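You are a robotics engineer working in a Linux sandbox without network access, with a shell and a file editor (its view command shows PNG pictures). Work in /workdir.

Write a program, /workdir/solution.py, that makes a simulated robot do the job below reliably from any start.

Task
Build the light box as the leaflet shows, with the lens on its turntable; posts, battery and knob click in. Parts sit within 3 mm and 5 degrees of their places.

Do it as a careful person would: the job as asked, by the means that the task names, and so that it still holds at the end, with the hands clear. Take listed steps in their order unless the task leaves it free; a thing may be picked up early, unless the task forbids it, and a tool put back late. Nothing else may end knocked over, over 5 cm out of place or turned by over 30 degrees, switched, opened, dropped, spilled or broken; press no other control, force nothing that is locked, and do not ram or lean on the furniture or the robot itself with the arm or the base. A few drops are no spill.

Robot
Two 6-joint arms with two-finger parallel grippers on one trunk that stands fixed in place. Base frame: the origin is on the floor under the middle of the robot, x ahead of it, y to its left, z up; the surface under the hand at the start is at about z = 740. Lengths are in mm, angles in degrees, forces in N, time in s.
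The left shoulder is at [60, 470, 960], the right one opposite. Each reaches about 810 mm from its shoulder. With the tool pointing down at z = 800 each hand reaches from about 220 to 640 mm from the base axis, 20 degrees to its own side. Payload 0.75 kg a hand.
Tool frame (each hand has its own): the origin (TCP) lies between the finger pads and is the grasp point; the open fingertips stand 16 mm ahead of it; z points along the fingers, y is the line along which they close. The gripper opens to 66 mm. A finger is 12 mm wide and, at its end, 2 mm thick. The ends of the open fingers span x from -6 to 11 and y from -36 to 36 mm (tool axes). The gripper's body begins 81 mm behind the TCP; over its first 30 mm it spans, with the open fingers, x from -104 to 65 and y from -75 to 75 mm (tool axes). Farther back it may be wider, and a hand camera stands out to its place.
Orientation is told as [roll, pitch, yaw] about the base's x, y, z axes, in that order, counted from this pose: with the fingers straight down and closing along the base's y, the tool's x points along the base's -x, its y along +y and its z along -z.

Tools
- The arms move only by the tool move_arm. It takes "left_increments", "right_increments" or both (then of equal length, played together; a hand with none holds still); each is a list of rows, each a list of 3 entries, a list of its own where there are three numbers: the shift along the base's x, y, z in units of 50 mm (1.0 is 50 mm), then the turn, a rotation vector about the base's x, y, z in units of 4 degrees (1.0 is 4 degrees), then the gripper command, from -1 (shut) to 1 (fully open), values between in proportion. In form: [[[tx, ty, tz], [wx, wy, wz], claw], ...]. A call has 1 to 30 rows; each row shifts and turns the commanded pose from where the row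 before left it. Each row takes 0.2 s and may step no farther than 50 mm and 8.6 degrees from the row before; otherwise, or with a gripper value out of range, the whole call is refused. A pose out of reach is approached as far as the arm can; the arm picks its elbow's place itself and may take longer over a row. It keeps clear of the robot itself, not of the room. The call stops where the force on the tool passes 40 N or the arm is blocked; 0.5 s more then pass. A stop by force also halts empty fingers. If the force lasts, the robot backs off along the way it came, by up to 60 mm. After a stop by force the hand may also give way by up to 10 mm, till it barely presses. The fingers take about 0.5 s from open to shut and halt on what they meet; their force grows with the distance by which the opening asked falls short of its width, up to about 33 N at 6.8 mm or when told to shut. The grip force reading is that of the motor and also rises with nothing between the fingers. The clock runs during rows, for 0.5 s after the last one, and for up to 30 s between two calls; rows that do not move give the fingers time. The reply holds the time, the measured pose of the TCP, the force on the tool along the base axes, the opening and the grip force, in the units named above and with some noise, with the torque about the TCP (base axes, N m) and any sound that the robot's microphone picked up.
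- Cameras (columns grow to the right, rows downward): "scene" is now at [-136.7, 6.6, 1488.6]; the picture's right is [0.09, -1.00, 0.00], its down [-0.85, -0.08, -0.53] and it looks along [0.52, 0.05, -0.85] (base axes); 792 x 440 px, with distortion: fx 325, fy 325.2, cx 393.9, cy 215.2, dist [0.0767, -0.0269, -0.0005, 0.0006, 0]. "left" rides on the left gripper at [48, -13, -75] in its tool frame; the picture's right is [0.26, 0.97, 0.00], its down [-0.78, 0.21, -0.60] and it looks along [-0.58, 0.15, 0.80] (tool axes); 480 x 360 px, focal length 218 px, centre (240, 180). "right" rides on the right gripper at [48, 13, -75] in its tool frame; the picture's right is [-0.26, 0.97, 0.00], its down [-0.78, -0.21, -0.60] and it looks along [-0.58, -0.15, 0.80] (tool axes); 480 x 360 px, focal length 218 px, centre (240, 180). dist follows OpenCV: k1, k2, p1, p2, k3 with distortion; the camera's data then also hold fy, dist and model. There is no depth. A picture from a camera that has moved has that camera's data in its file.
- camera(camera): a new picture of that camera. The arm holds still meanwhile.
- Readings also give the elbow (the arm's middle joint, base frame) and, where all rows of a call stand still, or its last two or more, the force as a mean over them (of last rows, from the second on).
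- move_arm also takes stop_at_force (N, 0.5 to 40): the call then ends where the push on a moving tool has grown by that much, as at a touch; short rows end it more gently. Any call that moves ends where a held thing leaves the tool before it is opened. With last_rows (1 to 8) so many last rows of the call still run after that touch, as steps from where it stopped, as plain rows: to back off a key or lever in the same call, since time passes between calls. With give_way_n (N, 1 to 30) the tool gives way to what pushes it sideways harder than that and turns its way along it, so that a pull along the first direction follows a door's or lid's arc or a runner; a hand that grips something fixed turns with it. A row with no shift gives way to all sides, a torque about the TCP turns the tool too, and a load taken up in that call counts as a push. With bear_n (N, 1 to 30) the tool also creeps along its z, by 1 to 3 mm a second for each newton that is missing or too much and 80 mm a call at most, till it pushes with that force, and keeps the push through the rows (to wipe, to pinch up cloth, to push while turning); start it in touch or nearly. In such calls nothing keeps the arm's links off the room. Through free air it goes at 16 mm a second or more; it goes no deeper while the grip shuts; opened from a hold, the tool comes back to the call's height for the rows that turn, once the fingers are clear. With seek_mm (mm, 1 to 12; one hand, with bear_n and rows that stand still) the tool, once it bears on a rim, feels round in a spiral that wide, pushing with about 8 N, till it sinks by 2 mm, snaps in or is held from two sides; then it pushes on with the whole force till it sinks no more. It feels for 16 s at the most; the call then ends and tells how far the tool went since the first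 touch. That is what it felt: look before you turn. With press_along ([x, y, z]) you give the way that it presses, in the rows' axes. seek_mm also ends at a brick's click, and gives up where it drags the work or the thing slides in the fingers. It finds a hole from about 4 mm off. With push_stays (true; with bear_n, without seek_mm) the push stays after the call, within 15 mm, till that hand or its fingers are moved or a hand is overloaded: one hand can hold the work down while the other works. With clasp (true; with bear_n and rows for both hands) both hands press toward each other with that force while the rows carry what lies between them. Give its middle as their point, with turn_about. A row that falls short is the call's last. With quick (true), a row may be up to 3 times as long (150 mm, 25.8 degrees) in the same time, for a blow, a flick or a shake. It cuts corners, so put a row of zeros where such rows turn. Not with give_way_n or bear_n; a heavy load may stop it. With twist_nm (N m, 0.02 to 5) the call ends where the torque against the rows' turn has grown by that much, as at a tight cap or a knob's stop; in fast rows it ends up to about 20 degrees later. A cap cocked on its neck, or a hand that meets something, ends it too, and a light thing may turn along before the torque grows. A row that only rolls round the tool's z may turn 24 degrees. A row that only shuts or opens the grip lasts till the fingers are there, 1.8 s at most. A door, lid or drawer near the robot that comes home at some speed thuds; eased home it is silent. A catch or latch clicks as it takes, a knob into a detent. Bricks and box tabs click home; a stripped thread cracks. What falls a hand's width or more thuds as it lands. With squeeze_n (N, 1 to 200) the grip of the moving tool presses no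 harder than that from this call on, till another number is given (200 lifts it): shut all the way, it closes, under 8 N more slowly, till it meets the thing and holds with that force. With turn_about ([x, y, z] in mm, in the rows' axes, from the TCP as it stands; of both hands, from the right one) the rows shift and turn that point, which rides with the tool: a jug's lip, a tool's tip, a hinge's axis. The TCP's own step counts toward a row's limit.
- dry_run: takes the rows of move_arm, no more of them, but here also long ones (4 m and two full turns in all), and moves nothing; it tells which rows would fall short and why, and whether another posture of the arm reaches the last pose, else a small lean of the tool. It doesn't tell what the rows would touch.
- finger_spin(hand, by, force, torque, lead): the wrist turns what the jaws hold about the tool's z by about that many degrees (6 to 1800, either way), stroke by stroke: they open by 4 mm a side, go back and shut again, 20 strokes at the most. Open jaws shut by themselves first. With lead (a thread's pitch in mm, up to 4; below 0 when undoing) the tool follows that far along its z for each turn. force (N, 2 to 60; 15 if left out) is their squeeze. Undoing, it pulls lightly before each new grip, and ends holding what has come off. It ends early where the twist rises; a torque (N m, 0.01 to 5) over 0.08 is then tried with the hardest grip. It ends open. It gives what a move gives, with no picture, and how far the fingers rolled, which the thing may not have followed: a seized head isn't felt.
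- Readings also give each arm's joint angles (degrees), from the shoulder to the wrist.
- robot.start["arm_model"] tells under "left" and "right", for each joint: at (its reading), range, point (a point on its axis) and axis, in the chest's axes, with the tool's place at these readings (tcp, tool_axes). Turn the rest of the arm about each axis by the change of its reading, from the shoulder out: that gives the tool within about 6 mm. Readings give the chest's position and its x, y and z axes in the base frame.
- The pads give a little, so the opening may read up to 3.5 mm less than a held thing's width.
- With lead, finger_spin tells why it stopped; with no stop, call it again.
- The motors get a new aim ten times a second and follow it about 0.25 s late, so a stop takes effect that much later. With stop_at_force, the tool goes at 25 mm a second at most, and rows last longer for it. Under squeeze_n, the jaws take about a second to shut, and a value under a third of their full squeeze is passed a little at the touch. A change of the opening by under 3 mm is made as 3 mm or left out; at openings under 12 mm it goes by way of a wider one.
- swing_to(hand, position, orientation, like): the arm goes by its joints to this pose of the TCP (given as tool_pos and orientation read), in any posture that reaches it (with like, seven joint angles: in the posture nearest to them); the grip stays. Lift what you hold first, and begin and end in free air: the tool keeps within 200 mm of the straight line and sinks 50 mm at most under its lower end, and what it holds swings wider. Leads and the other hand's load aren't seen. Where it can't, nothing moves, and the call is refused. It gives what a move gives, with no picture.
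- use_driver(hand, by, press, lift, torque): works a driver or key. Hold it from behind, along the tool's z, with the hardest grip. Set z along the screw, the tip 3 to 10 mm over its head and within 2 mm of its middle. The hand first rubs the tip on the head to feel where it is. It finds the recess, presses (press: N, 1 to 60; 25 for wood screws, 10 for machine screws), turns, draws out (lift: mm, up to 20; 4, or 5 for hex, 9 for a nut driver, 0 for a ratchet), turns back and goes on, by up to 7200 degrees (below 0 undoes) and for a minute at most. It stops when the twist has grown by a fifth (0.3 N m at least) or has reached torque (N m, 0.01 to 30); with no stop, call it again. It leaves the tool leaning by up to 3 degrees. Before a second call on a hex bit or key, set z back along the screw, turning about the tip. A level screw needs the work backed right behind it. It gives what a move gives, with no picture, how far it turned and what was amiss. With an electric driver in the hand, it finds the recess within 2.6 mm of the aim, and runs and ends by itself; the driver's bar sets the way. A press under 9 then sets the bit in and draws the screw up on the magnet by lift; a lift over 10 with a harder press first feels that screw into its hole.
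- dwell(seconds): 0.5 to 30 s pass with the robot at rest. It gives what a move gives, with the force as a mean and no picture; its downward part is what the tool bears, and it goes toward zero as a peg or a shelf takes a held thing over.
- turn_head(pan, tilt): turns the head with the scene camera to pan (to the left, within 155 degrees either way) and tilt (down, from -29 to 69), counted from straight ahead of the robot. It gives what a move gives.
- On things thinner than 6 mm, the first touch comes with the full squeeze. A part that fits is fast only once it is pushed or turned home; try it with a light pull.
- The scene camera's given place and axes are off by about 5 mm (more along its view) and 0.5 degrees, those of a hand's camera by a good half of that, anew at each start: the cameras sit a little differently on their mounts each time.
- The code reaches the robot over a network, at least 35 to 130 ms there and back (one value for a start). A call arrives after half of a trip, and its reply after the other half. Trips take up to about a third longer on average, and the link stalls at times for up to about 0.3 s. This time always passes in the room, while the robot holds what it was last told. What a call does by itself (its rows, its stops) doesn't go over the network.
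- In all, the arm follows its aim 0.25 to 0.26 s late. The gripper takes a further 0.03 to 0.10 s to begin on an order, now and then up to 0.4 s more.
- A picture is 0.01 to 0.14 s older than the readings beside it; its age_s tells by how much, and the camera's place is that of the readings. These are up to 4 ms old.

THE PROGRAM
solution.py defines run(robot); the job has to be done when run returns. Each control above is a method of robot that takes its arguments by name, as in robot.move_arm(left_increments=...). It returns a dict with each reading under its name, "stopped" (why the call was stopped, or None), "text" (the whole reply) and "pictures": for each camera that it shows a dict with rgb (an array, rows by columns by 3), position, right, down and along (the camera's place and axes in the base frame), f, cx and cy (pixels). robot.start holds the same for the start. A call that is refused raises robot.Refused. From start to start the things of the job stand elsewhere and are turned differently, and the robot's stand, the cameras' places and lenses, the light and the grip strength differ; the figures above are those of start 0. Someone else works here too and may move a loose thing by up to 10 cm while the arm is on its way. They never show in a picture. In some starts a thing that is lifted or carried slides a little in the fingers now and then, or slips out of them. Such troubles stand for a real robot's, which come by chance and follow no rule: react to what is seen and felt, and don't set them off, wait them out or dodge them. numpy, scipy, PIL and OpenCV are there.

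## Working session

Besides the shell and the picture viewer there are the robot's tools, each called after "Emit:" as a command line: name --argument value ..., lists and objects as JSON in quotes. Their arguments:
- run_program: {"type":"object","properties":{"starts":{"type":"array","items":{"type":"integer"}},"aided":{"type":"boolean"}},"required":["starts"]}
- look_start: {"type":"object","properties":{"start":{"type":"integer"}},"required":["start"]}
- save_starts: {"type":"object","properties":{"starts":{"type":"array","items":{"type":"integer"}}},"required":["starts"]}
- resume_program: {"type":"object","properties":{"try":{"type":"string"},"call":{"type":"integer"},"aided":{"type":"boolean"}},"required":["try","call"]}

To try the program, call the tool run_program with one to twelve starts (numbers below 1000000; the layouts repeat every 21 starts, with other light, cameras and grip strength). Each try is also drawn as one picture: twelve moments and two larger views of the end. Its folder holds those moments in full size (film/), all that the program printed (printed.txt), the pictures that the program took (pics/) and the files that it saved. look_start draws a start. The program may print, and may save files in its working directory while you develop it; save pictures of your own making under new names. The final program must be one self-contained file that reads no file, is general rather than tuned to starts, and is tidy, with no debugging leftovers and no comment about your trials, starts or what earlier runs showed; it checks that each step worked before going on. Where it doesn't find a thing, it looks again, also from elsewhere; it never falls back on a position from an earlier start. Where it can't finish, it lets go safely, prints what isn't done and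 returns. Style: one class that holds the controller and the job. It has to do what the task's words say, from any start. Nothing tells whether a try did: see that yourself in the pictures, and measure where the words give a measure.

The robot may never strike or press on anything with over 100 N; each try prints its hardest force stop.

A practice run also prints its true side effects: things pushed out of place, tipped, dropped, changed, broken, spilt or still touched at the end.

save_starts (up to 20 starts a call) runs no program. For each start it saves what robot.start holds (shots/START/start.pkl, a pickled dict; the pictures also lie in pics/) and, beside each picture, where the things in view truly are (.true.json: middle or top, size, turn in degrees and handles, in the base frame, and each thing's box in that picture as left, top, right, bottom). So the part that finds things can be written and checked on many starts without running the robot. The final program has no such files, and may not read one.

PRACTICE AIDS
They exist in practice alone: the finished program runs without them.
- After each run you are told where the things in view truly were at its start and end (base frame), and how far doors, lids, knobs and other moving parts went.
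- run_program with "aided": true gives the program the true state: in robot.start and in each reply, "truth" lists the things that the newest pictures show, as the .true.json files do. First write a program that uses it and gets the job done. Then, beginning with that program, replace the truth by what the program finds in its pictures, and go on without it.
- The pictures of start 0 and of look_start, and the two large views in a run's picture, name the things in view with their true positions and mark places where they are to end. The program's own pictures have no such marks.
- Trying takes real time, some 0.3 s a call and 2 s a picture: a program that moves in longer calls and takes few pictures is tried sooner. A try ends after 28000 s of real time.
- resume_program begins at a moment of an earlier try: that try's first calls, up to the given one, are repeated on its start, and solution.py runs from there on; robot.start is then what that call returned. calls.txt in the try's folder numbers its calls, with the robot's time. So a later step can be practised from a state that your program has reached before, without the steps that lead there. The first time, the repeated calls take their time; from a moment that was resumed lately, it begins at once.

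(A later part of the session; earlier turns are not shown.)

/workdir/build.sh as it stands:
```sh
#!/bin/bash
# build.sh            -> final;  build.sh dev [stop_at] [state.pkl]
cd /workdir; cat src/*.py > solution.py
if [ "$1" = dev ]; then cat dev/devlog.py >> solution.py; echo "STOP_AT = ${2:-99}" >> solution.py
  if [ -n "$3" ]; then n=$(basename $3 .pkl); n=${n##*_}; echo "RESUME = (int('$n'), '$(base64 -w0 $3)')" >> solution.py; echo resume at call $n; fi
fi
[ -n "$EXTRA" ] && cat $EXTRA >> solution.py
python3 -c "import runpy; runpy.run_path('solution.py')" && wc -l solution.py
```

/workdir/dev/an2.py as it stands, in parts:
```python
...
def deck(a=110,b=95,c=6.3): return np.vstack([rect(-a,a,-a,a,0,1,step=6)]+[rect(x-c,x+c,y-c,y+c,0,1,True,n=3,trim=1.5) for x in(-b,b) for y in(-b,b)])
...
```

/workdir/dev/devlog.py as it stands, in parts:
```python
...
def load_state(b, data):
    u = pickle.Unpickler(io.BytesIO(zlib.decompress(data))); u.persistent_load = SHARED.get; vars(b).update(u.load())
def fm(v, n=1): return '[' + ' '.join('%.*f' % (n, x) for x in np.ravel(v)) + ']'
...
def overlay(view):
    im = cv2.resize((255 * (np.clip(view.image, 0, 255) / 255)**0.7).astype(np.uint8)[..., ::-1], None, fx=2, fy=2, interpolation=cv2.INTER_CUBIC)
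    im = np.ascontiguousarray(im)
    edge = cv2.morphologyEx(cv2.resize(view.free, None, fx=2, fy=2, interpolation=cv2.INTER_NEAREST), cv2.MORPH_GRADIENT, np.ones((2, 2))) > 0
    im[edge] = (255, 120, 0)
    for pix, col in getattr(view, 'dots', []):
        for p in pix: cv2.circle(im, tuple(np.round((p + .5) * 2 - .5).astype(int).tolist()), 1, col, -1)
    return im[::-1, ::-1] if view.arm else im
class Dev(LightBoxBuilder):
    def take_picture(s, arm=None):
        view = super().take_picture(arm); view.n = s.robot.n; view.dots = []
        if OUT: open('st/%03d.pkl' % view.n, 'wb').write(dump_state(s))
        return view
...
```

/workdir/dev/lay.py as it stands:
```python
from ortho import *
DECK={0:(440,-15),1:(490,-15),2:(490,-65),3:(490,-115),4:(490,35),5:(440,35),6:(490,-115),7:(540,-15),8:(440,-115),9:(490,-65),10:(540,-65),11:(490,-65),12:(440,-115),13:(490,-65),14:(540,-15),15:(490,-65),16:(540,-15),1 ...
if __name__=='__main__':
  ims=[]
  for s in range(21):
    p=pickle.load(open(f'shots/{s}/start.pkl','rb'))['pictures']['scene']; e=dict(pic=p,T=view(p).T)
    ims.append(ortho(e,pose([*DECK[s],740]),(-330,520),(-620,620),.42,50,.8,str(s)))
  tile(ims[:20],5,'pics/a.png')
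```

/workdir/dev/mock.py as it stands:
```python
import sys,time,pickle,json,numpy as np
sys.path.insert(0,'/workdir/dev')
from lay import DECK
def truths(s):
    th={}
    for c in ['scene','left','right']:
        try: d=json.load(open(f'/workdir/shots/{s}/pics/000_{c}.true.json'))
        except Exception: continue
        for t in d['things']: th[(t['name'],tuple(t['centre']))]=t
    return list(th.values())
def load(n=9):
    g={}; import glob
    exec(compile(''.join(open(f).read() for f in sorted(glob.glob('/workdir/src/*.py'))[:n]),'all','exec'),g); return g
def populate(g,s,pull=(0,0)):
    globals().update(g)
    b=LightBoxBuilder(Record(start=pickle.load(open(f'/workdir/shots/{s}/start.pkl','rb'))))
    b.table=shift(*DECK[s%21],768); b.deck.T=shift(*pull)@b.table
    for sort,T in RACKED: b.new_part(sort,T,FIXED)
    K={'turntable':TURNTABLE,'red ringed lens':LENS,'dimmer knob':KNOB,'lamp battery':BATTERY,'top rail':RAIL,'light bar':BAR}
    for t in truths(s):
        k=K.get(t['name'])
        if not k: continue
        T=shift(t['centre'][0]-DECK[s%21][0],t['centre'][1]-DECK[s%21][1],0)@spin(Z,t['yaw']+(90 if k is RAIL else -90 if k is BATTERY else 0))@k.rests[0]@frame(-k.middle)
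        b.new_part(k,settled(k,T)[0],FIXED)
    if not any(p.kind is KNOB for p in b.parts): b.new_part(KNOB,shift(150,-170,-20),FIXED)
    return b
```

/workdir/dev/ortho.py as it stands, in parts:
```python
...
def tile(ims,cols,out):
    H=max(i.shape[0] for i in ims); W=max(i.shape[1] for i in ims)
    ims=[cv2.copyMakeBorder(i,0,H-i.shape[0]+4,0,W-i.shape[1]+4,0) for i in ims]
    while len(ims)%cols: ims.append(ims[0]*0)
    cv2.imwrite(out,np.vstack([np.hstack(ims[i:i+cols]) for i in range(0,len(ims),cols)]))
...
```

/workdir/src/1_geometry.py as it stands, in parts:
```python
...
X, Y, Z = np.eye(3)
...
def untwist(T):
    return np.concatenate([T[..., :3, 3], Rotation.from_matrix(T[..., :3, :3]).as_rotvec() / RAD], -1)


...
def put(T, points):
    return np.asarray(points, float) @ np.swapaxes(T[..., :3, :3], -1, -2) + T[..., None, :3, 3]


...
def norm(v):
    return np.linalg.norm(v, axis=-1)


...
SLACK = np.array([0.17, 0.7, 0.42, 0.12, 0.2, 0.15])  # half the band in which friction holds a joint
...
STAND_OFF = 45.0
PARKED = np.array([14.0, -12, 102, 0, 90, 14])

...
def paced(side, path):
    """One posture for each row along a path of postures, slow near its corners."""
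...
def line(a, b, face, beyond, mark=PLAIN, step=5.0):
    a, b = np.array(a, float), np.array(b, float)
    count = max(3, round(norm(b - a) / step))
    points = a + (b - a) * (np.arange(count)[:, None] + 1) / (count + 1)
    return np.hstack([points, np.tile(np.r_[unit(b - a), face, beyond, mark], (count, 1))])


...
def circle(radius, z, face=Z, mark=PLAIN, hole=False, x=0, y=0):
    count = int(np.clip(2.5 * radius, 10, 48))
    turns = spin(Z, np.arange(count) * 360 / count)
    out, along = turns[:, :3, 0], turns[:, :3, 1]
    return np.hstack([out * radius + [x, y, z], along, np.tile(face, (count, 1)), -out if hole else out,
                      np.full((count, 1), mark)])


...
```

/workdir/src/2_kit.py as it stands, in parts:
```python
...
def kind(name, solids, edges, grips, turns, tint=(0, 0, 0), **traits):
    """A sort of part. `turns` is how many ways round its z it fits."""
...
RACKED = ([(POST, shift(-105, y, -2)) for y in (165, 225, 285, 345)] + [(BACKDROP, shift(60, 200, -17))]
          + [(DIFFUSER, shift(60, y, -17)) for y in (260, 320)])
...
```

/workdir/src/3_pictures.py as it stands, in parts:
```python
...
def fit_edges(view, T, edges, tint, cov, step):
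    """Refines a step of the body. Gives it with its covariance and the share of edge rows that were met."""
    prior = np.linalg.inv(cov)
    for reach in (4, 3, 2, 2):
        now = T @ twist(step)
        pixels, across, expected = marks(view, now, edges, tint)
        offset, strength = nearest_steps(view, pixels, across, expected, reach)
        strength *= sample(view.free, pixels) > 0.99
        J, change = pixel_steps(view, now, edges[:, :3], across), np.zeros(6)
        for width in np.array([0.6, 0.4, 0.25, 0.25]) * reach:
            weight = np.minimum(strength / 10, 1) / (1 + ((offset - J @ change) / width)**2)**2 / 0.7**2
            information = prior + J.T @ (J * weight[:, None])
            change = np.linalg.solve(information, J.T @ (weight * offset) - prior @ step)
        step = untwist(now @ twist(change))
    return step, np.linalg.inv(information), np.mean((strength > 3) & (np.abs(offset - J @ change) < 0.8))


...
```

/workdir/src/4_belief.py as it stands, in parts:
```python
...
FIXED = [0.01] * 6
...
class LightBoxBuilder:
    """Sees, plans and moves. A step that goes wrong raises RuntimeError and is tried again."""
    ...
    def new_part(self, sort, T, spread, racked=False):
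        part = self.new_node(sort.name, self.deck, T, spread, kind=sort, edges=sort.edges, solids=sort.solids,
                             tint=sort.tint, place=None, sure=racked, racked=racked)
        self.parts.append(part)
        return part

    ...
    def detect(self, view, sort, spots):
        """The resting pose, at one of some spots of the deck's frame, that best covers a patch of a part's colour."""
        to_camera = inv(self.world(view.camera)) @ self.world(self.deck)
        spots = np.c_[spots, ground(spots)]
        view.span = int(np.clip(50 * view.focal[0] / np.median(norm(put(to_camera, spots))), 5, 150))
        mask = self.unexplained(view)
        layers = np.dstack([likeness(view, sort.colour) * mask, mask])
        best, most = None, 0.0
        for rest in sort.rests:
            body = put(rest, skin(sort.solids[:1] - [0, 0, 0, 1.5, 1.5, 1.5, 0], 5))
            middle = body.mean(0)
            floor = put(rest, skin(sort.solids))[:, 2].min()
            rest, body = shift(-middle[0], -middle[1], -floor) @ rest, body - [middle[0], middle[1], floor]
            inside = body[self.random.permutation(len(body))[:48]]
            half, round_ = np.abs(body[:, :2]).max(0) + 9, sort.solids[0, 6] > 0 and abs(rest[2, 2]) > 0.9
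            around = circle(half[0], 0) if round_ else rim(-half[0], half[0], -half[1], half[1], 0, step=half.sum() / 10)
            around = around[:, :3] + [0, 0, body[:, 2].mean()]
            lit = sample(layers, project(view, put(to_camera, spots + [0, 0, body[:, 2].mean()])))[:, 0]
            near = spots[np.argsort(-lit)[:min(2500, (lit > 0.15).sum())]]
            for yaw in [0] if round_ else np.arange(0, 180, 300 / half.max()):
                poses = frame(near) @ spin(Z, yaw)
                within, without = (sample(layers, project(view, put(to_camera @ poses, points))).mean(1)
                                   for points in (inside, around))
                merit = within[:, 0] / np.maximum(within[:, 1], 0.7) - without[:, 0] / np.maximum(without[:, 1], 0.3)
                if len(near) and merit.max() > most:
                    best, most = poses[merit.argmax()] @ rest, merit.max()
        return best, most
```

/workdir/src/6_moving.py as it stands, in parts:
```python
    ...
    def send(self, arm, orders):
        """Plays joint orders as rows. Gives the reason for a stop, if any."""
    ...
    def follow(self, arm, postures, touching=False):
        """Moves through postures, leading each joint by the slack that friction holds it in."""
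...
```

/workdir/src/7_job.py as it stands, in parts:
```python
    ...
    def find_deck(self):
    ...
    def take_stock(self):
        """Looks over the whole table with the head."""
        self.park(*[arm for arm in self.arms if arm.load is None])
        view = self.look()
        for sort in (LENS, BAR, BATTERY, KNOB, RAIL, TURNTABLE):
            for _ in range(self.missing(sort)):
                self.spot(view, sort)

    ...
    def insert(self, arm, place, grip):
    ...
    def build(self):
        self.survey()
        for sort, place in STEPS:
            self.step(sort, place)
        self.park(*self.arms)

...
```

```bash
cd /workdir && sed -i 's/PARKED = np.array(\[14.0, -12, 102, 0, 90, 14\])/PARKED = np.array([12.0, -21, 113, 0, 88, 12])/' src/1_geometry.py
cat > dev/det.py <<'E'
from mock import *
g=load(); globals().update(g)
N={'turntable':'turntable','lens':'red ringed lens','knob':'dimmer knob','battery':'lamp battery','rail':'top rail','light bar':'light bar'}
for s in eval(sys.argv[1]):
    st=pickle.load(open(f'/workdir/shots/{s}/start.pkl','rb')); t0=time.time()
    b=LightBoxBuilder(Record(start=st,turn_head=lambda **k:0,camera=lambda camera:st)); b.park=lambda *a:0
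    try: b.find_deck()
    except RuntimeError as e: print(s,e); continue
    for sort,T in RACKED: b.new_part(sort,T,FIXED,True)
    merits={}
    d=b.detect
    def det(v,sort,spots):
        T,m=d(v,sort,spots); merits.setdefault(sort.name,[]).append(m); return T,m
    b.detect=det
    b.take_stock(); de=untwist(b.deck.T)-[*DECK[s%21],768,0,0,0]; o=f'{s} deck {de[[0,1,2,5]].round().tolist()} '
    for p in b.parts[7:]:
        c=put(p.T,[p.kind.middle])[0]+[*DECK[s%21],768]; T=[t for t in truths(s) if t['name']==N[p.name]]
        e=min([norm((c-t['centre'])[:2]) for t in T],default=-1); o+=f' {p.name[:4]} {e:.0f}({merits[p.name].pop(0):.1f})'
    print(o,' missed',{k:round(float(v[0]),1) for k,v in merits.items() if v},'%.0fs'%(time.time()-t0),flush=True)
E
cd dev; python3 det.py "range(24)" 2>&1 | tail -30
```

```text
0 the deck is not to be seen
1 the deck is not to be seen
2 the deck is not to be seen
3 the deck is not to be seen
4 the deck is not to be seen
5 the deck is not to be seen
6 the deck is not to be seen
7 the deck is not to be seen
8 the deck is not to be seen
9 the deck is not to be seen
10 the deck is not to be seen
11 the deck is not to be seen
12 the deck is not to be seen
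13 the deck is not to be seen
14 the deck is not to be seen
15 the deck is not to be seen
16 the deck is not to be seen
17 the deck is not to be seen
18 the deck is not to be seen
19 the deck is not to be seen
20 the deck is not to be seen
21 the deck is not to be seen
22 the deck is not to be seen
23 the deck is not to be seen
```

```bash
cd /workdir && cat > dev/dv.py <<'E'
# offline: source + dev logger in this namespace
import sys,glob,pickle,json,time,numpy as np
sys.path.insert(0,'/workdir/dev')
exec(compile(''.join(open(f).read() for f in sorted(glob.glob('/workdir/src/*.py')))+open('/workdir/dev/devlog.py').read(),'all','exec'))
from lay import DECK
def picture(run,n):
    f=glob.glob(f'/workdir/runs/{run}/pics/{n:03d}_*.png')[0]; d=json.load(open(f[:-4]+'.json')); d['rgb']=cv2.imread(f)[...,::-1]; return f.split('_')[-1][:-4],d
def replay(run,n):
    """belief just after picture n was taken, and the view"""
    c,d=picture(run,n); st=pickle.load(open('/workdir/shots/0/start.pkl','rb'))
    b=Dev(Record(start=st,camera=lambda camera:dict(pictures={c:d}),n=n,truth=None))
    load_state(b,open(f'/workdir/runs/{run}/st/{n:03d}.pkl','rb').read())
    return b,b.take_picture({a.name:a for a in b.arms}.get(c))
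E
cd dev; cat > t1.py <<'E'
from dv import *
st=pickle.load(open(f'/workdir/shots/7/start.pkl','rb'))
b=Dev(Record(start=st,turn_head=lambda **k:0,camera=lambda camera:st,n=0,truth=None))
V=[]; tp=b.take_picture
def t(a=None): V.append(tp(a)); return V[-1]
b.take_picture=t
try: b.find_deck()
except RuntimeError: pass
print(fm(untwist(b.deck.T))); cv2.imwrite('/workdir/pics/a.png',overlay(V[0])[300:700,500:1100])
print({k:v for k,v in st['pictures']['scene'].items() if k!='rgb'}); print(open('/workdir/runs/006_start0/pics/003_right.json').read())
E
python3 t1.py
```

```text
fit scene deck n219 met0.00 REJECT chi405455 [-1728.6 169.6 4927.3 98.1 -100.3 44.4] sd[13.07 14.01 9.57 0.60 0.60 2.09] 
fit scene deck n235 met0.00 REJECT chi405309 [-1725.6 172.6 4927.2 98.1 -100.3 44.4] sd[13.07 14.01 9.57 0.60 0.60 2.09] 
fit scene deck n235 met0.00 REJECT chi405478 [-1724.2 174.7 4928.8 98.1 -100.3 44.4] sd[13.07 14.01 9.57 0.60 0.60 2.09] 
[532.0 -12.0 768.0 0.0 0.0 0.0]
{'position': array([-121. ,   -2. , 1510.6]), 'right': array([-0.02, -1.  ,  0.  ]), 'down': array([-0.67,  0.01, -0.74]), 'along': array([ 0.74, -0.02, -0.67]), 'f': 272.5, 'cx': 393.9, 'cy': 215.2, 'fy': 272.6, 'dist': array([ 0.08, -0.03, -0.  ,  0.  ,  0.  ]), 'model': 'radial', 'age_s': 0.024}
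{"position": [227.0, 32.8, 1009.1], "right": [0.2379, 0.9686, 0.0719], "down": [0.5293, -0.1914, 0.8265], "along": [0.8143, -0.1586, -0.5582], "f": 217.8, "cx": 240.0, "cy": 180.0, "age_s": 0.028}
```

```bash
cd /workdir && sed -i 's/step = untwist(now @ twist(change))/step = untwist(twist(step) @ twist(change))/' src/3_pictures.py && cd dev && python3 t1.py | head -3 && python3 det.py "range(24)" 2>&1 | tail -30
```

```text
fit scene deck n219 met1.00 chi0 [-2.1 0.3 -0.9 0.0 0.1 0.5] sd[1.38 0.29 1.57 0.30 0.21 0.20] 
[531.2 -12.1 768.0 0.0 -0.0 0.4]
{'position': array([-121. ,   -2. , 1510.6]), 'right': array([-0.02, -1.  ,  0.  ]), 'down': array([-0.67,  0.01, -0.74]), 'along': array([ 0.74, -0.02, -0.67]), 'f': 272.5, 'cx': 393.9, 'cy': 215.2, 'fy': 272.6, 'dist': array([ 0.08, -0.03, -0.  ,  0.  ,  0.  ]), 'model': 'radial', 'age_s': 0.024}
0 deck [11.0, 3.0, 0.0, 1.0]  lens 18(0.6) ligh 4(0.9) ligh 3(0.9) batt 6(0.7) rail 21(0.7) rail 6(0.7) turn 2(0.8)  missed {'knob': 0.0} 3s
1 deck [5.0, 3.0, 0.0, 0.0]  lens 16(0.6) ligh 6(0.9) ligh 30(0.8) knob 1(0.8) rail 8(0.7) rail 42(0.5) turn 1(0.7)  missed {'battery': 0.2} 3s
2 deck [-6.0, -3.0, 0.0, 0.0]  lens 18(0.6) ligh 4(0.9) ligh 0(0.9) batt 5(0.8) knob 2(0.7) rail 3(0.9) rail 4(0.9) turn 3(0.7)  missed {} 3s
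3 deck [1.0, -1.0, -0.0, 1.0]  lens 18(0.6) ligh 1(0.9) ligh 0(0.9) batt 7(0.7) knob 3(0.7) rail 15(0.9) rail 4(0.8) turn 366(0.3)  missed {} 3s
4 deck [4.0, -0.0, 0.0, 0.0]  lens 18(0.6) ligh 3(0.9) ligh 2(0.9) batt 6(0.8) rail 15(0.7) rail 60(0.5) turn 3(0.8)  missed {'knob': 0.0} 3s
5 deck [0.0, -6.0, 0.0, -0.0]  lens 17(0.6) ligh 13(0.8) ligh 30(0.8) knob 2(0.6) rail 273(0.5) rail 63(0.3) turn 3(0.6)  missed {'battery': 0.0} 3s
6 deck [-1.0, -5.0, -0.0, 0.0]  lens 11(0.4) ligh 0(0.9) ligh 1(0.9) batt 2(0.8) knob 1(0.7) rail 1(0.9) rail 1(0.8) turn 6(0.6)  missed {} 3s
7 deck [-9.0, 3.0, -0.0, 0.0]  lens 20(0.6) ligh 3(0.9) ligh 3(0.8) batt 1(0.7) knob 2(0.7) rail 4(0.8) rail 6(0.8) turn 1(0.8)  missed {} 3s
8 deck [1.0, -5.0, 0.0, -0.0]  lens 16(0.5) ligh 3(0.9) ligh 3(0.9) batt 5(0.9) rail 3(0.9) rail 1(0.9) turn 0(0.7)  missed {'knob': 0.0} 3s
9 deck [3.0, 3.0, -0.0, 0.0]  lens 17(0.5) ligh 4(0.8) ligh 8(0.7) batt 2(0.7) knob 8(0.5) rail 6(0.9) rail 3(0.8) turn 1(0.7)  missed {} 3s
10 deck [2.0, -7.0, -0.0, 0.0]  lens 23(0.4) ligh 3(0.8) ligh 30(0.8) batt 4(0.7) rail 1(0.7) rail 3(0.7) turn 1(0.6)  missed {'knob': 0.0} 3s
11 deck [5.0, -7.0, 0.0, -0.0]  lens 16(0.6) ligh 3(0.9) ligh 3(0.9) batt 4(0.8) rail 3(0.5) rail 2(0.5) turn 4(0.9)  missed {'knob': 0.0} 2s
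12 deck [-4.0, -8.0, 0.0, -1.0]  lens 18(0.6) ligh 3(0.9) ligh 1(0.9) batt 2(0.7) knob 1(0.7) rail 2(0.8) rail 2(0.8) turn 2(0.5)  missed {} 3s
13 deck [2.0, 5.0, 0.0, 1.0]  lens 16(0.6) ligh 8(0.9) ligh 30(0.8) batt 2(0.8) knob 1(0.6) rail 18(0.6) rail 3(0.6) turn 4(0.9)  missed {} 2s
14 deck [6.0, 1.0, -0.0, 0.0]  lens 17(0.6) ligh 0(0.8) ligh 1(0.9) batt 6(0.8) knob 1(0.8) rail 3(0.8) rail 6(0.6) turn 2(0.5)  missed {} 3s
15 deck [-3.0, -7.0, -0.0, -1.0]  lens 17(0.6) ligh 3(0.9) ligh 18(0.9) knob 2(0.7) rail 3(0.9) rail 4(0.9) turn 3(0.7)  missed {'battery': 0.3} 3s
16 deck [-0.0, 12.0, -0.0, 0.0]  lens 16(0.6) ligh 2(0.9) ligh 37(0.6) knob 9(0.4) rail 96(0.6) rail 66(0.3)  missed {'battery': 0.0, 'turntable': 0.3} 2s
17 deck [-2.0, 7.0, -0.0, 0.0]  lens 12(0.5) ligh 10(0.9) ligh 3(0.9) batt 5(0.8) knob 8(0.5) rail 1(0.8) rail 2(0.7) turn 0(0.5)  missed {} 3s
18 deck [1.0, -2.0, 0.0, 0.0]  lens 18(0.6) ligh 3(0.9) ligh 3(0.9) batt 1(0.8) knob 2(0.7) rail 3(0.8) rail 3(0.7) turn 3(0.8)  missed {} 3s
19 deck [1.0, 3.0, 0.0, 0.0]  lens 14(0.6) ligh 3(0.9) ligh 30(0.9) rail 6(0.4) rail 265(0.3) turn 4(0.6)  missed {'battery': 0.2, 'knob': 0.0} 2s
20 deck [3.0, -9.0, 0.0, -0.0]  lens 21(0.5) ligh 57(0.9) ligh 36(0.7) batt 3(0.8) rail 21(0.9) rail 3(0.7) turn 5(0.6)  missed {'knob': 0.0} 2s
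21 deck [2.0, -2.0, -0.0, 0.0]  lens 18(0.6) ligh 2(0.9) ligh 3(0.9) batt 9(0.7) knob 8(0.4) rail 21(0.8) rail 3(0.7) turn 2(0.8)  missed {} 3s
22 deck [3.0, -8.0, -0.0, -0.0]  lens 14(0.6) ligh 4(0.9) ligh 3(0.8) knob 5(0.6) rail 18(0.5) rail 4(0.5) turn 1(0.6)  missed {'battery': 0.2} 2s
23 deck [-4.0, -1.0, -0.0, -0.0]  lens 21(0.5) ligh 0(0.9) ligh 2(0.9) batt 5(0.8) rail 3(0.8) rail 42(0.5) turn 5(0.7)  missed {'knob': 0.1} 3s
```

```bash
cd /workdir && sed -i 's/view.span = int(np.clip(50 \* view.focal\[0\] \/ np.median(norm(put(to_camera, spots))), 5, 150))/view.span = int(np.clip(90 * view.focal[0] \/ np.median(norm(put(to_camera, spots))), 5, 200))/' src/4_belief.py && cd dev && python3 det.py "range(6)" | cut -c1-60; cd ..; ./build.sh dev 2
```

```text
0 deck [11.0, 3.0, 0.0, 1.0]  lens 18(0.5) ligh 4(0.9) ligh 
1 deck [5.0, 3.0, 0.0, 0.0]  lens 16(0.6) ligh 6(0.9) ligh 3
2 deck [-6.0, -3.0, 0.0, 0.0]  lens 16(0.5) ligh 4(0.9) ligh
3 deck [1.0, -1.0, -0.0, 1.0]  lens 14(0.6) ligh 1(0.9) ligh
4 deck [4.0, -0.0, 0.0, 0.0]  lens 18(0.6) ligh 3(0.9) ligh 
5 deck [0.0, -6.0, 0.0, -0.0]  lens 26(0.6) ligh 51(0.9) lig
1696 solution.py
```

Emit:
run_program --starts '[0]' --aided true

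```text
start 0: the program ran to its end; ended at 323 s after 192 calls; force stops 0; side effects: none; picture: runs/008_start0/film.png
truly, at the start (base frame, mm): backdrop panel middle [500.0, 185.0, 819.0], turned 0.0 degrees; diffuser panel middle [500.0, 245.0, 819.0], turned 0.0 degrees; diffuser panel middle [500.0, 305.0, 819.0], turned 0.0 degrees; turntable middle [316.0, -245.0, 760.0], turned -123.0 degrees; red ringed lens middle [316.0, -373.0, 771.0], turned -4.0 degrees; top rail middle [500.0, -220.0, 759.0], turned -90.0 degrees; light bar middle [500.0, -325.0, 754.0], turned 0.0 degrees; top rail middle [500.0, -270.0, 759.0], turned -90.0 degrees; light bar middle [500.0, -380.0, 754.0], turned 0.0 degrees; grooved post middle [335.0, 150.0, 833.0], turned -90.0 degrees; grooved post middle [335.0, 210.0, 833.0], turned -90.0 degrees; grooved post middle [335.0, 270.0, 833.0], turned -90.0 degrees; grooved post middle [335.0, 330.0, 833.0], turned -90.0 degrees; lamp battery middle [602.0, 124.0, 761.0], turned 178.0 degrees; dimmer knob middle [592.0, -127.0, 757.0], turned 3.0 degrees; light box deck middle [440.0, -38.0, 764.0], turned -90.0 degrees
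truly, at the end (base frame, mm): backdrop panel middle [500.0, 185.0, 819.0], turned 0.0 degrees; diffuser panel middle [500.0, 245.0, 819.0], turned 0.0 degrees; diffuser panel middle [500.0, 305.0, 819.0], turned 0.0 degrees; turntable middle [440.0, -15.0, 782.0], turned -122.0 degrees; red ringed lens middle [446.0, -7.0, 817.0], turned 87.0 degrees; top rail middle [500.0, -220.0, 759.0], turned -90.0 degrees; light bar middle [500.0, -325.0, 754.0], turned 0.0 degrees; top rail middle [500.0, -270.0, 759.0], turned -90.0 degrees; light bar middle [500.0, -380.0, 754.0], turned 0.0 degrees; grooved post middle [335.0, 150.0, 833.0], turned -90.0 degrees; grooved post middle [335.0, 210.0, 833.0], turned -90.0 degrees; grooved post middle [335.0, 270.0, 833.0], turned -90.0 degrees; grooved post middle [335.0, 330.0, 833.0], turned -90.0 degrees; lamp battery middle [602.0, 124.0, 761.0], turned 177.0 degrees; dimmer knob middle [592.0, -127.0, 757.0], turned 3.0 degrees; light box deck middle [440.0, -38.0, 764.0], turned -90.0 degrees
the turntable does not go in
the lens is not where it was
the lens is not home
the fingers met something on their way to the lens
EXC on.py", line 1666, in step
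    return super().step(sort, place)
           ~~~~~~~~~~~~^^^^^^^^^^^^^
  File "solution.py", line 1570, in step
    raise RuntimeError("given up")
RuntimeError: given up
```

```bash
cd /workdir; cut -c1-170 runs/008_start0/out.txt | head -150
```

```text
   1     3  !! new keys {"left joints allow a turn about the tool's z of"} t_contact_force: [0.5, -0.1, 0.7]
right_torque: [-0.1, 0.06, 0.01]
right_finger_gap: 66.0
right_grip_force: 0.1
right_joint angles: [52.2, 17.1, 0.0, 75.3, 0.0, 88.4, 52.0]
right_elbow: [149.0, -355.0, 1229.0]
left joints allow a turn about the tool's z of: [180.0, -160.0]
chest position: [-0.1, 0.1, 959.9]
chest axes: [[1.0, 0.0, 0.0], [0.0, 1.0, 0.0], [0.0, 0.0, 1.0]]
head pan, tilt: [5.4, 58.2]
   2     6  !! new keys {"right joints allow a turn about the tool's z of"} tact_force: [-1.5, -0.4, -1.8]
right_torque: [0.02, -0.14, -0.04]
right_finger_gap: 66.0
right_grip_force: 0.0
right_joint angles: [11.3, -21.0, 0.0, 112.3, 0.9, 88.7, 11.4]
right_elbow: [9.0, -480.0, 1260.9]
right joints allow a turn about the tool's z of: [160.0, -180.0]
chest position: [-0.1, 0.1, 959.9]
chest axes: [[1.0, 0.0, 0.0], [0.0, 1.0, 0.0], [0.0, 0.0, 1.0]]
head pan, tilt: [5.4, 58.2]
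   4     7  !! new keys {'taken'} taken
   4     7  fit scene deck n235 met1.00 chi8 [-13.9 -1.2 18.7 -0.2 -0.8 0.6] sd[0.91 0.22 1.18 0.27 0.19 0.15] 
   4     7  > take_stock
   4     7   > park left right
   5     7   fit scene deck n235 met1.00 chi0 [-0.1 -0.0 0.0 0.0 -0.0 -0.0] sd[0.65 0.19 0.87 0.20 0.14 0.11] 
   5     7   detect lens 0.49 [-114.0 -365.0 3.0] yaw0
   5     7   detect light bar 0.89 [57.0 -365.0 -13.5] yaw0
   5     7   detect light bar 0.89 [60.0 -311.0 -13.5] yaw178
   5     7   detect battery 0.69 [165.0 139.0 -7.0] yaw91
   5     7   detect knob 0.77 [150.0 -113.0 -11.0] yaw0
   5     7   detect rail 0.81 [57.0 -206.0 -14.0] yaw180
   5     7   detect rail 0.83 [60.0 -254.0 -14.0] yaw180
   5     7   detect turntable 0.66 [-126.0 -230.0 -2.0] yaw0
   5     7  > calibrate left
   7    20   travel left [75 42 81 -71 49 -144] err [-0.8 4.4 -10.3]
   8    20   fit left fingers n46 met0.96 chi3 [-2.9 -0.6 2.8 0.0 -0.1 0.3] sd[0.11 0.10 0.32 0.19 0.20 0.15] 
   8    20   fit left deck n169 met0.96 chi5 [-14.7 -18.9 2.3 -1.7 -1.1 -2.2] sd[0.09 0.12 0.13 0.11 0.07 0.05] 
   9    25   travel left [42 48 44 12 71 -150] err [1.2 -2.4 -2.5]
  10    25   fit left fingers n45 met0.91 chi0 [-0.0 0.0 0.0 0.0 -0.0 0.0] sd[0.09 0.07 0.23 0.15 0.17 0.12] 
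  10    25   fit left deck n199 met0.94 chi3 [3.6 0.4 0.5 0.0 -0.5 0.9] sd[0.08 0.13 0.18 0.11 0.10 0.05] 
  11    29   travel left [68 35 88 -56 47 -20] err [-2.8 0.4 -0.1]
  12    29   fit left fingers n46 met0.96 chi0 [-0.0 0.0 -0.0 0.0 -0.0 0.0] sd[0.07 0.06 0.19 0.13 0.14 0.10] 
  12    29   fit left deck n147 met0.90 chi3 [0.1 1.1 -0.2 0.1 -0.4 0.0] sd[0.11 0.16 0.21 0.11 0.09 0.07] 
  12    29  > park left
  13    36  > calibrate right
  14    40   travel right [34 20 123 107 35 -27] err [-3.1 -2.6 -7.3]
  15    40   fit right fingers n44 met0.86 chi1 [1.0 1.9 -1.5 -0.1 -0.2 0.0] sd[0.12 0.10 0.33 0.20 0.21 0.14] 
  15    40   fit right deck n154 met0.95 chi3 [3.0 -4.1 2.8 1.7 3.8 -4.6] sd[0.12 0.09 0.21 0.07 0.15 0.07] 
  16    46   travel right [16 39 90 70 59 135] err [1.0 0.6 -1.1]
  17    46   fit right fingers n45 met0.73 chi0 [0.0 -0.0 0.1 -0.0 0.0 -0.0] sd[0.09 0.08 0.24 0.17 0.18 0.12] 
  17    46   fit right deck n204 met0.97 chi3 [-0.7 -4.1 -2.0 -0.1 0.1 -0.3] sd[0.10 0.24 0.19 0.08 0.09 0.06] 
  18    50   travel right [24 62 39 53 95 68] err [2.8 0.1 -2.7]
  19    50   fit right fingers n45 met1.00 chi0 [-0.0 0.0 -0.0 -0.0 -0.0 -0.0] sd[0.07 0.06 0.19 0.13 0.14 0.10] 
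  19    50   fit right deck n186 met0.99 chi1 [0.1 -0.5 -0.2 0.2 0.1 -0.0] sd[0.10 0.11 0.13 0.09 0.08 0.05] 
  19    50  > park right
  20    55  calib left [-0.8 -0.1 -0.5 2.7 1.5 -2.7] [0.1 -0.7 0.7 0.0 -0.2 0.0] [0.90 -0.27 -3.81 0.08 0.26 -0.19]
  20    55  calib right [0.4 -0.0 0.3 -1.3 -0.0 -4.6] [-0.1 -0.2 -0.1 -0.1 -0.1 -0.0] [-1.44 0.52 2.00 0.15 -0.09 -0.07]
  20    55  deck [437.6 -16.4 768.8 0.0 -0.0 0.2]
  20    55  ===== 0 turntable deck [437.6 -16.4 768.8 0.0 -0.0 0.2]
  20    55  > examine turntable
  21    58   travel right [62 11 128 -30 47 71] err [-2.1 -2.8 -2.1]
  22    58   fit right deck n84 met0.89 chi2 [-0.7 0.9 -0.1 0.1 -0.0 -0.1] sd[0.89 0.35 0.52 0.19 0.13 0.16] 
  22    58   detect turntable 0.65 [-121.5 -230.0 -2.0] yaw0
  22    58   fit right turntable n87 met0.63 chi5 [-1.6 -1.0 -1.6 0.2 -0.0 -0.0] sd[0.44 0.17 0.38 0.31 0.28 0.19] err[-1.6 -4.2 5.1] tilt0
  22    58  > pick  cost1.3 pad[-0 -0 19] way[0.09 0.09 -0.99]
  23    61   travel right [41 10 129 1 33 -5] err [-0.8 0.0 -0.4]
  24    61   fit right deck n140 met0.97 chi2 [-0.5 0.4 -1.2 -0.2 0.1 0.0] sd[0.60 0.40 0.34 0.10 0.10 0.13] 
  24    61   fit right turntable n70 met0.71 chi2 [-0.5 0.3 -0.6 -0.1 -0.1 -0.1] sd[0.18 0.16 0.27 0.28 0.26 0.16] err[-2.3 -3.8 5.0] tilt0
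  26    65   settle right 2 err [0.01 -0.27 -0.30] [-0.00 -0.17 -0.19]
  27    67   slide right [315.3 -247.2 775.4] short [-0.5 -0.1 -0.4] F [0 0 -2] gap 66.0
  28    68   !! new keys {'left_mean force', 'right_mean force'} an force: [0.44, 0.65, -0.36]
right_torque: [0.04, -0.06, 0.02]
right_finger_gap: 55.7
right_grip_force: 33.0
right_joint angles: [40.9, 18.5, 0.0, 128.3, 2.5, 25.6, -0.1]
right_elbow: [175.1, -371.0, 1226.0]
right joints allow a turn about the tool's z of: [170.0, -170.0]
chest position: [-0.1, 0.1, 959.9]
chest axes: [[1.0, 0.0, 0.0], [0.0, 1.0, 0.0], [0.0, 0.0, 1.0]]
head pan, tilt: [0.1, 45.0]
  28    68   gap right 0 -> 55.7
  29    70   slide right [315.3 -247.1 800.3] short [-0.6 -0.1 0.0] F [2 2 -2] gap 55.7
  30    70   fit right deck n146 met0.94 chi1 [-0.3 0.2 0.3 0.0 -0.0 0.0] sd[0.51 0.34 0.24 0.07 0.08 0.11] 
  30    70   fit right turntable n39 met0.87 chi0 [0.5 0.4 0.0 -0.3 0.5 0.0] sd[0.32 0.25 0.33 0.49 0.41 0.64] err[-1.6 -4.1 4.6] tilt0
  30    70  > insert right
  31    74   travel right [51 52 52 -1 68 6] err [-1.3 -2.4 -8.3]
  32    74   fit right deck n66 met1.00 chi4 [1.4 -0.9 -0.7 -0.2 -0.0 0.0] sd[0.29 0.34 0.25 0.11 0.15 0.14] 
  32    74   fit right turntable n40 met0.82 chi1 [0.5 0.5 -0.7 0.5 -0.1 0.0] sd[0.30 0.26 0.33 0.45 0.41 0.67] err[-1.7 -1.6 3.2] tilt0
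  32    74   > watch right
  33    80    travel left [70 16 116 -67 36 27] err [-1.1 2.7 -5.2]
  34    80    fit left deck n166 met0.97 chi1 [-0.5 0.2 0.2 -0.0 -0.1 -0.0] sd[0.22 0.22 0.26 0.09 0.09 0.07] 
  34    80    fit left turntable n76 met0.64 chi2 [-0.3 -0.5 1.5 -0.2 0.3 0.0] sd[0.46 0.45 0.38 0.64 0.63 0.69] err[-1.4 -2.2 5.2] tilt0
  39    88   settle right 5 err [0.71 -0.89 0.36] [-0.15 0.28 0.10]
  40    88   fit left deck n165 met0.96 chi0 [0.0 0.0 -0.0 -0.0 -0.0 0.0] sd[0.18 0.18 0.21 0.07 0.07 0.05] 
  40    88   fit left turntable n77 met0.64 chi0 [-0.0 -0.1 0.0 -0.0 -0.0 0.0] sd[0.42 0.41 0.35 0.55 0.55 0.69] err[-2.0 -2.2 5.4] tilt0
  45    96   settle right 5 err [1.04 1.32 1.62] [0.02 -0.30 -0.13]
  46    97   slide right [438.3 -14.9 806.0] short [-0.5 -1.0 -6.1] F [-2 -1 -1] gap 55.7
  47    98   slide right [438.3 -14.9 823.0] short [-1.6 -2.3 -4.1] F [2 2 -1] gap 55.7
  47    98   > watch right
  48   104    travel left [26 40 67 37 76 -92] err [-0.1 -0.5 -4.0]
  49   104    fit left deck n168 met0.90 chi25 [1.5 -4.4 1.1 0.2 -0.0 0.3] sd[0.14 0.22 0.19 0.08 0.11 0.08] 
  49   104    fit left turntable n81 met0.62 chi2 [0.3 0.3 -1.0 0.8 -0.8 -0.0] sd[0.46 0.79 0.44 0.50 0.52 0.70] err[0.1 -4.7 3.7] tilt1
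  54   112   settle right 5 err [-0.09 1.21 0.89] [0.00 -0.09 -0.24]
  55   112   fit left deck n122 met0.92 chi0 [0.1 0.1 0.0 0.0 0.0 0.0] sd[0.12 0.24 0.15 0.06 0.10 0.07] 
  55   112   fit left turntable n81 met0.43 REJECT chi1 [-0.1 0.1 -0.2 0.3 -0.3 -0.0] sd[0.41 0.75 0.43 0.42 0.44 0.70] err[-0.6 -4.0 4.1] tilt0
  60   120   settle right 5 err [-0.00 -1.17 -1.49] [0.24 0.12 0.16]
  61   121   slide right [439.9 -16.6 807.2] short [0.5 -0.3 -5.1] F [-4 -5 -0] gap 55.7
  62   123   slide right [439.9 -16.6 824.2] short [0.5 0.6 5.2] F [7 8 -2] gap 55.7
  62   123   > watch right
  64   133    travel left [84 65 37 -55 85 141] err [0.2 -0.6 -2.1]
  65   133    fit left deck n113 met0.90 chi7 [-2.1 0.8 -0.7 0.2 -0.2 0.1] sd[0.56 0.16 0.39 0.12 0.10 0.09] 
  65   133    fit left turntable n65 met0.55 chi1 [0.1 0.3 -0.7 -0.4 0.4 0.0] sd[0.99 0.72 0.31 0.40 0.36 0.71] err[0.0 -3.4 4.5] tilt0
  68   138   settle right 3 err [0.04 0.21 0.16] [-0.03 -0.17 -0.18]
  69   138   fit left deck n129 met0.94 chi0 [0.2 -0.0 -0.1 0.0 -0.1 -0.0] sd[0.42 0.13 0.24 0.07 0.08 0.07] 
  69   138   fit left turntable n92 met0.46 chi2 [0.3 0.3 0.1 0.1 -0.0 -0.0] sd[0.88 0.57 0.28 0.34 0.28 0.70] err[-0.4 -3.1 3.8] tilt0
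  72   142   settle right 3 err [-0.00 0.09 -0.21] [0.05 0.02 0.04]
  73   144   slide right [439.0 -16.6 807.9] short [0.3 0.3 -3.9] F [-2 -3 -1] gap 55.7
  74   145   slide right [439.0 -16.6 824.9] short [-0.9 -1.3 -0.5] F [6 7 -2] gap 55.7
  74   145   > watch right
  75   150    travel left [84 55 56 -52 91 46] err [0.1 1.5 -2.4]
  76   150    fit left deck n156 met0.99 chi9 [-0.8 0.9 -1.8 0.2 -0.1 0.1] sd[0.35 0.23 0.16 0.09 0.08 0.11] 
  76   150    fit left turntable n79 met0.65 chi2 [0.5 0.4 0.9 -0.3 0.4 -0.0] sd[0.72 0.42 0.29 0.52 0.46 0.71] err[0.7 -1.6 4.8] tilt0
  81   158   settle right 5 err [3.21 0.75 3.72] [0.01 -0.60 0.11]
  82   158   fit left deck n153 met1.00 chi1 [0.1 0.0 -0.0 0.0 -0.1 -0.0] sd[0.28 0.18 0.12 0.07 0.06 0.09] 
  82   158   fit left turntable n76 met0.72 chi1 [0.2 0.1 0.0 -0.0 0.1 -0.0] sd[0.65 0.33 0.27 0.44 0.39 0.71] err[0.7 -2.4 5.4] tilt1
  87   166   settle right 5 err [-0.61 0.78 1.76] [-0.03 0.06 -0.16]
  88   167   slide right [438.2 -16.9 807.3] short [-0.6 -0.7 -2.9] F [3 4 -0] gap 55.7
  89   169   slide right [438.2 -16.9 824.3] short [0.5 -0.8 4.1] F [5 5 -1] gap 55.7
  89   169   ## TROUBLE the turntable does not go in
  89   169  > insert right
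  90   170   travel right [51 52 53 -2 67 6] err [0.2 -2.1 -2.6]
  91   170   fit right deck n76 met1.00 chi1 [0.3 0.2 0.1 0.0 0.0 0.1] sd[0.24 0.24 0.22 0.09 0.13 0.10] 
  91   170   fit right turntable n52 met0.85 chi1 [-0.7 -0.8 -1.2 0.5 -0.4 0.0] sd[0.22 0.20 0.27 0.37 0.34 0.72] err[-0.9 -2.4 4.1] tilt0
  91   170   > watch right
  92   174    travel left [83 51 59 -49 77 109] err [-0.1 0.2 -4.2]
  93   174    fit left deck n201 met0.95 chi4 [-0.2 0.4 -0.1 0.0 -0.2 -0.0] sd[0.26 0.12 0.12 0.06 0.07 0.07] 
  93   174    fit left turntable n85 met0.60 chi3 [0.3 0.5 1.3 -0.8 0.8 -0.0] sd[0.69 0.45 0.23 0.41 0.35 0.74] err[0.8 -1.8 5.1] tilt0
  98   182   settle right 5 err [-0.43 -0.44 -0.79] [0.10 0.02 -0.15]
  99   182   fit left deck n197 met0.97 chi1 [0.2 0.0 0.0 0.0 -0.0 -0.0] sd[0.21 0.10 0.09 0.04 0.05 0.05] 
  99   182   fit left turntable n85 met0.65 chi1 [0.2 0.2 -0.1 -0.1 0.2 -0.0] sd[0.64 0.35 0.22 0.33 0.27 0.73] err[1.2 -2.0 4.8] tilt1
 104   190   settle right 5 err [0.57 0.61 0.23] [-0.06 -0.25 -0.05]
 105   191   slide right [438.1 -16.7 807.4] short [-0.4 -1.6 -7.5] F [-3 -4 -2] gap 55.7
 106   192   slide right [438.1 -16.7 824.4] short [-1.3 -2.2 -4.3] F [5 6 -1] gap 55.7
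 106   192   > watch right
 108   202    travel left [26 40 66 37 77 -92] err [-2.6 -1.3 2.0]
 109   202    fit left deck n160 met0.99 chi4 [1.5 -0.3 0.9 -0.2 -0.2 0.2] sd[0.12 0.20 0.19 0.07 0.10 0.08] 
 109   202    fit left turntable n82 met0.54 chi4 [-0.1 -0.1 0.8 1.4 -1.3 0.0] sd[0.49 0.69 0.41 0.44 0.45 0.74] err[0.3 -2.1 5.4] tilt2
 114   210   settle right 5 err [0.50 0.47 -0.09] [0.05 -0.15 -0.07]
 115   210   fit left deck n166 met0.99 chi1 [-0.1 0.1 0.1 0.0 -0.0 0.1] sd[0.10 0.16 0.14 0.06 0.08 0.06] 
 115   210   fit left turntable n82 met0.44 REJECT chi1 [-0.0 -0.2 0.1 0.2 -0.3 0.0] sd[0.43 0.67 0.42 0.39 0.39 0.74] err[-0.2 -2.1 5.7] tilt1
```

```bash
cd /workdir && cat > dev/x1.py <<'E'
def _build(s):
    arm = s.arms[1]; L = []; rng = np.random.default_rng(int(s.robot.start['left_tool_pos'][0] * 10))
    def go(orders, tag):
        orders = np.atleast_2d(orders); s.send(arm, orders); r = s.robot.reply
        L.append(dict(tag=tag, orders=orders, read=arm.read.copy(), t=r['t'], F=r['right_contact_force'], M=r['right_torque'], j=r['right_joint angles']))
    L.append(dict(tag='start', orders=arm.order[None], read=arm.read.copy(), t=0))
    s.follow(s.arms[0], PARKED[None])
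    for q0 in ([51, 42, 52, -1, 68, 6], [30, 0, 110, 20, 50, 30], [45, 30, 60, -30, 60, 60]):
        q0 = np.array(q0, float)
        go(paced(1, np.array([arm.order, q0])), 'travel')
        for k in range(3): go(q0, 'still')
        for way in (-1, 1):
            for k in range(8): go(arm.order + way * SLACK * 0.6, 'stair')
        for k in range(6):
            way = rng.choice([-1, 1], 6)
            go(np.array([q0 - way * SLACK * 2.5, q0 + way * SLACK, q0 + way * SLACK]), 'bob')
            go(arm.order, 'still'); go(q0, 'relax'); go(q0, 'still')
            go(q0 + way * SLACK * 1.5, 'on')
        for k in range(14): go(arm.order + rng.normal(size=6) * SLACK * 1.2 - 0.2 * (arm.order - q0), 'rand')
        for k in range(2): go(np.tile(arm.order, (12, 1)), 'wait')
    pickle.dump(L, open('log.pkl', 'wb'))
Dev.build = _build
E
sed -i "s/            extra = set(out).*/            pass/; /if extra: SEEN/d" dev/devlog.py; EXTRA=dev/x1.py ./build.sh dev
```

```text
1717 solution.py
```

Emit:
run_program --starts '[0,7]'

```text
start 0: the program ran to its end; ended at 180 s after 199 calls; force stops 0; side effects: none; picture: runs/009_start0/film.png
truly, at the start (base frame, mm): backdrop panel middle [500.0, 185.0, 819.0], turned 0.0 degrees; diffuser panel middle [500.0, 245.0, 819.0], turned 0.0 degrees; diffuser panel middle [500.0, 305.0, 819.0], turned 0.0 degrees; turntable middle [316.0, -245.0, 760.0], turned -123.0 degrees; red ringed lens middle [316.0, -373.0, 771.0], turned -4.0 degrees; top rail middle [500.0, -220.0, 759.0], turned -90.0 degrees; light bar middle [500.0, -325.0, 754.0], turned 0.0 degrees; top rail middle [500.0, -270.0, 759.0], turned -90.0 degrees; light bar middle [500.0, -380.0, 754.0], turned 0.0 degrees; grooved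 post middle [335.0, 150.0, 833.0], turned -90.0 degrees; grooved post middle [335.0, 210.0, 833.0], turned -90.0 degrees; grooved post middle [335.0, 270.0, 833.0], turned -90.0 degrees; grooved post middle [335.0, 330.0, 833.0], turned -90.0 degrees; lamp battery middle [602.0, 124.0, 761.0], turned 178.0 degrees; dimmer knob middle [592.0, -127.0, 757.0], turned 3.0 degrees; light box deck middle [440.0, -38.0, 764.0], turned -90.0 degrees
truly, at the end (base frame, mm): backdrop panel middle [500.0, 185.0, 819.0], turned 0.0 degrees; diffuser panel middle [500.0, 245.0, 819.0], turned 0.0 degrees; diffuser panel middle [500.0, 305.0, 819.0], turned 0.0 degrees; turntable middle [316.0, -245.0, 760.0], turned -123.0 degrees; red ringed lens middle [316.0, -373.0, 771.0], turned -4.0 degrees; top rail middle [500.0, -220.0, 759.0], turned -90.0 degrees; light bar middle [500.0, -325.0, 754.0], turned 0.0 degrees; top rail middle [500.0, -270.0, 759.0], turned -90.0 degrees; light bar middle [500.0, -380.0, 754.0], turned 0.0 degrees; grooved post middle [335.0, 150.0, 833.0], turned -90.0 degrees; grooved post middle [335.0, 210.0, 833.0], turned -90.0 degrees; grooved post middle [335.0, 270.0, 833.0], turned -90.0 degrees; grooved post middle [335.0, 330.0, 833.0], turned -90.0 degrees; lamp battery middle [602.0, 124.0, 761.0], turned 178.0 degrees; dimmer knob middle [592.0, -127.0, 757.0], turned 3.0 degrees; light box deck middle [440.0, -38.0, 764.0], turned -90.0 degrees

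start 7: the program ran to its end; ended at 181 s after 199 calls; force stops 0; side effects: none; picture: runs/009_start7/film.png
truly, at the start (base frame, mm): backdrop panel middle [600.0, 185.0, 819.0], turned 0.0 degrees; diffuser panel middle [600.0, 245.0, 819.0], turned 0.0 degrees; diffuser panel middle [600.0, 305.0, 819.0], turned 0.0 degrees; turntable middle [403.0, -263.0, 760.0], turned 62.0 degrees; red ringed lens middle [410.0, -361.0, 771.0], turned 75.0 degrees; top rail middle [600.0, -220.0, 759.0], turned -90.0 degrees; light bar middle [600.0, -325.0, 754.0], turned 0.0 degrees; top rail middle [616.0, -270.0, 759.0], turned 99.0 degrees; light bar middle [600.0, -380.0, 754.0], turned 0.0 degrees; grooved post middle [435.0, 150.0, 833.0], turned -90.0 degrees; grooved post middle [435.0, 210.0, 833.0], turned -90.0 degrees; grooved post middle [435.0, 270.0, 833.0], turned -90.0 degrees; grooved post middle [435.0, 330.0, 833.0], turned -90.0 degrees; lamp battery middle [694.0, -159.0, 761.0], turned 137.0 degrees; dimmer knob middle [704.0, 151.0, 757.0], turned -156.0 degrees; light box deck middle [540.0, -37.0, 764.0], turned -90.0 degrees
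truly, at the end (base frame, mm): backdrop panel middle [600.0, 185.0, 819.0], turned 0.0 degrees; diffuser panel middle [600.0, 245.0, 819.0], turned 0.0 degrees; diffuser panel middle [600.0, 305.0, 819.0], turned 0.0 degrees; turntable middle [403.0, -263.0, 760.0], turned 62.0 degrees; red ringed lens middle [410.0, -361.0, 771.0], turned 75.0 degrees; top rail middle [600.0, -220.0, 759.0], turned -90.0 degrees; light bar middle [600.0, -325.0, 754.0], turned 0.0 degrees; top rail middle [616.0, -270.0, 759.0], turned 99.0 degrees; light bar middle [600.0, -380.0, 754.0], turned 0.0 degrees; grooved post middle [435.0, 150.0, 833.0], turned -90.0 degrees; grooved post middle [435.0, 210.0, 833.0], turned -90.0 degrees; grooved post middle [435.0, 270.0, 833.0], turned -90.0 degrees; grooved post middle [435.0, 330.0, 833.0], turned -90.0 degrees; lamp battery middle [694.0, -159.0, 761.0], turned 137.0 degrees; dimmer knob middle [704.0, 151.0, 757.0], turned -156.0 degrees; light box deck middle [540.0, -37.0, 764.0], turned -90.0 degrees
```

```bash
cd /workdir; cat > dev/t2.py <<'E'
import pickle,numpy as np,sys
from PIL import Image
import cv2
def plot(L,name):
    W,H=1500,190; im=np.full((H*6,W,3),255,np.uint8); q0=L[0]['orders'][-1]
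    S=np.array([0.17, 0.7, 0.42, 0.12, 0.2, 0.15])
    for j in range(6):
        X=lambda i:int(15+i*(W-30)/len(L)); Y=lambda v:int(H*j+H/2-v/S[j]*H/13)
        cv2.line(im,(0,Y(0)),(W,Y(0)),(200,200,200))
        for i,e in enumerate(L):
            cv2.line(im,(X(i),Y(e['orders'][-1][j]-q0[j])),(X(i+1),Y(e['orders'][-1][j]-q0[j])),(255,0,0),2)
            cv2.circle(im,(X(i+1),Y(e['read'][j]-q0[j])),3,(0,0,255),-1)
            if j==0: cv2.putText(im,e['tag'][:2],(X(i),12),0,.4,(0,0,0))
    cv2.imwrite(name,im)
L=pickle.load(open(sys.argv[1],'rb'))[1:]; k=int(sys.argv[2]); n=len(L)//3
plot(L[k*n:(k+1)*n],'/workdir/pics/a.png')
E
python3 dev/t2.py runs/009_start0/log.pkl 0
```

```text
(no output)
```

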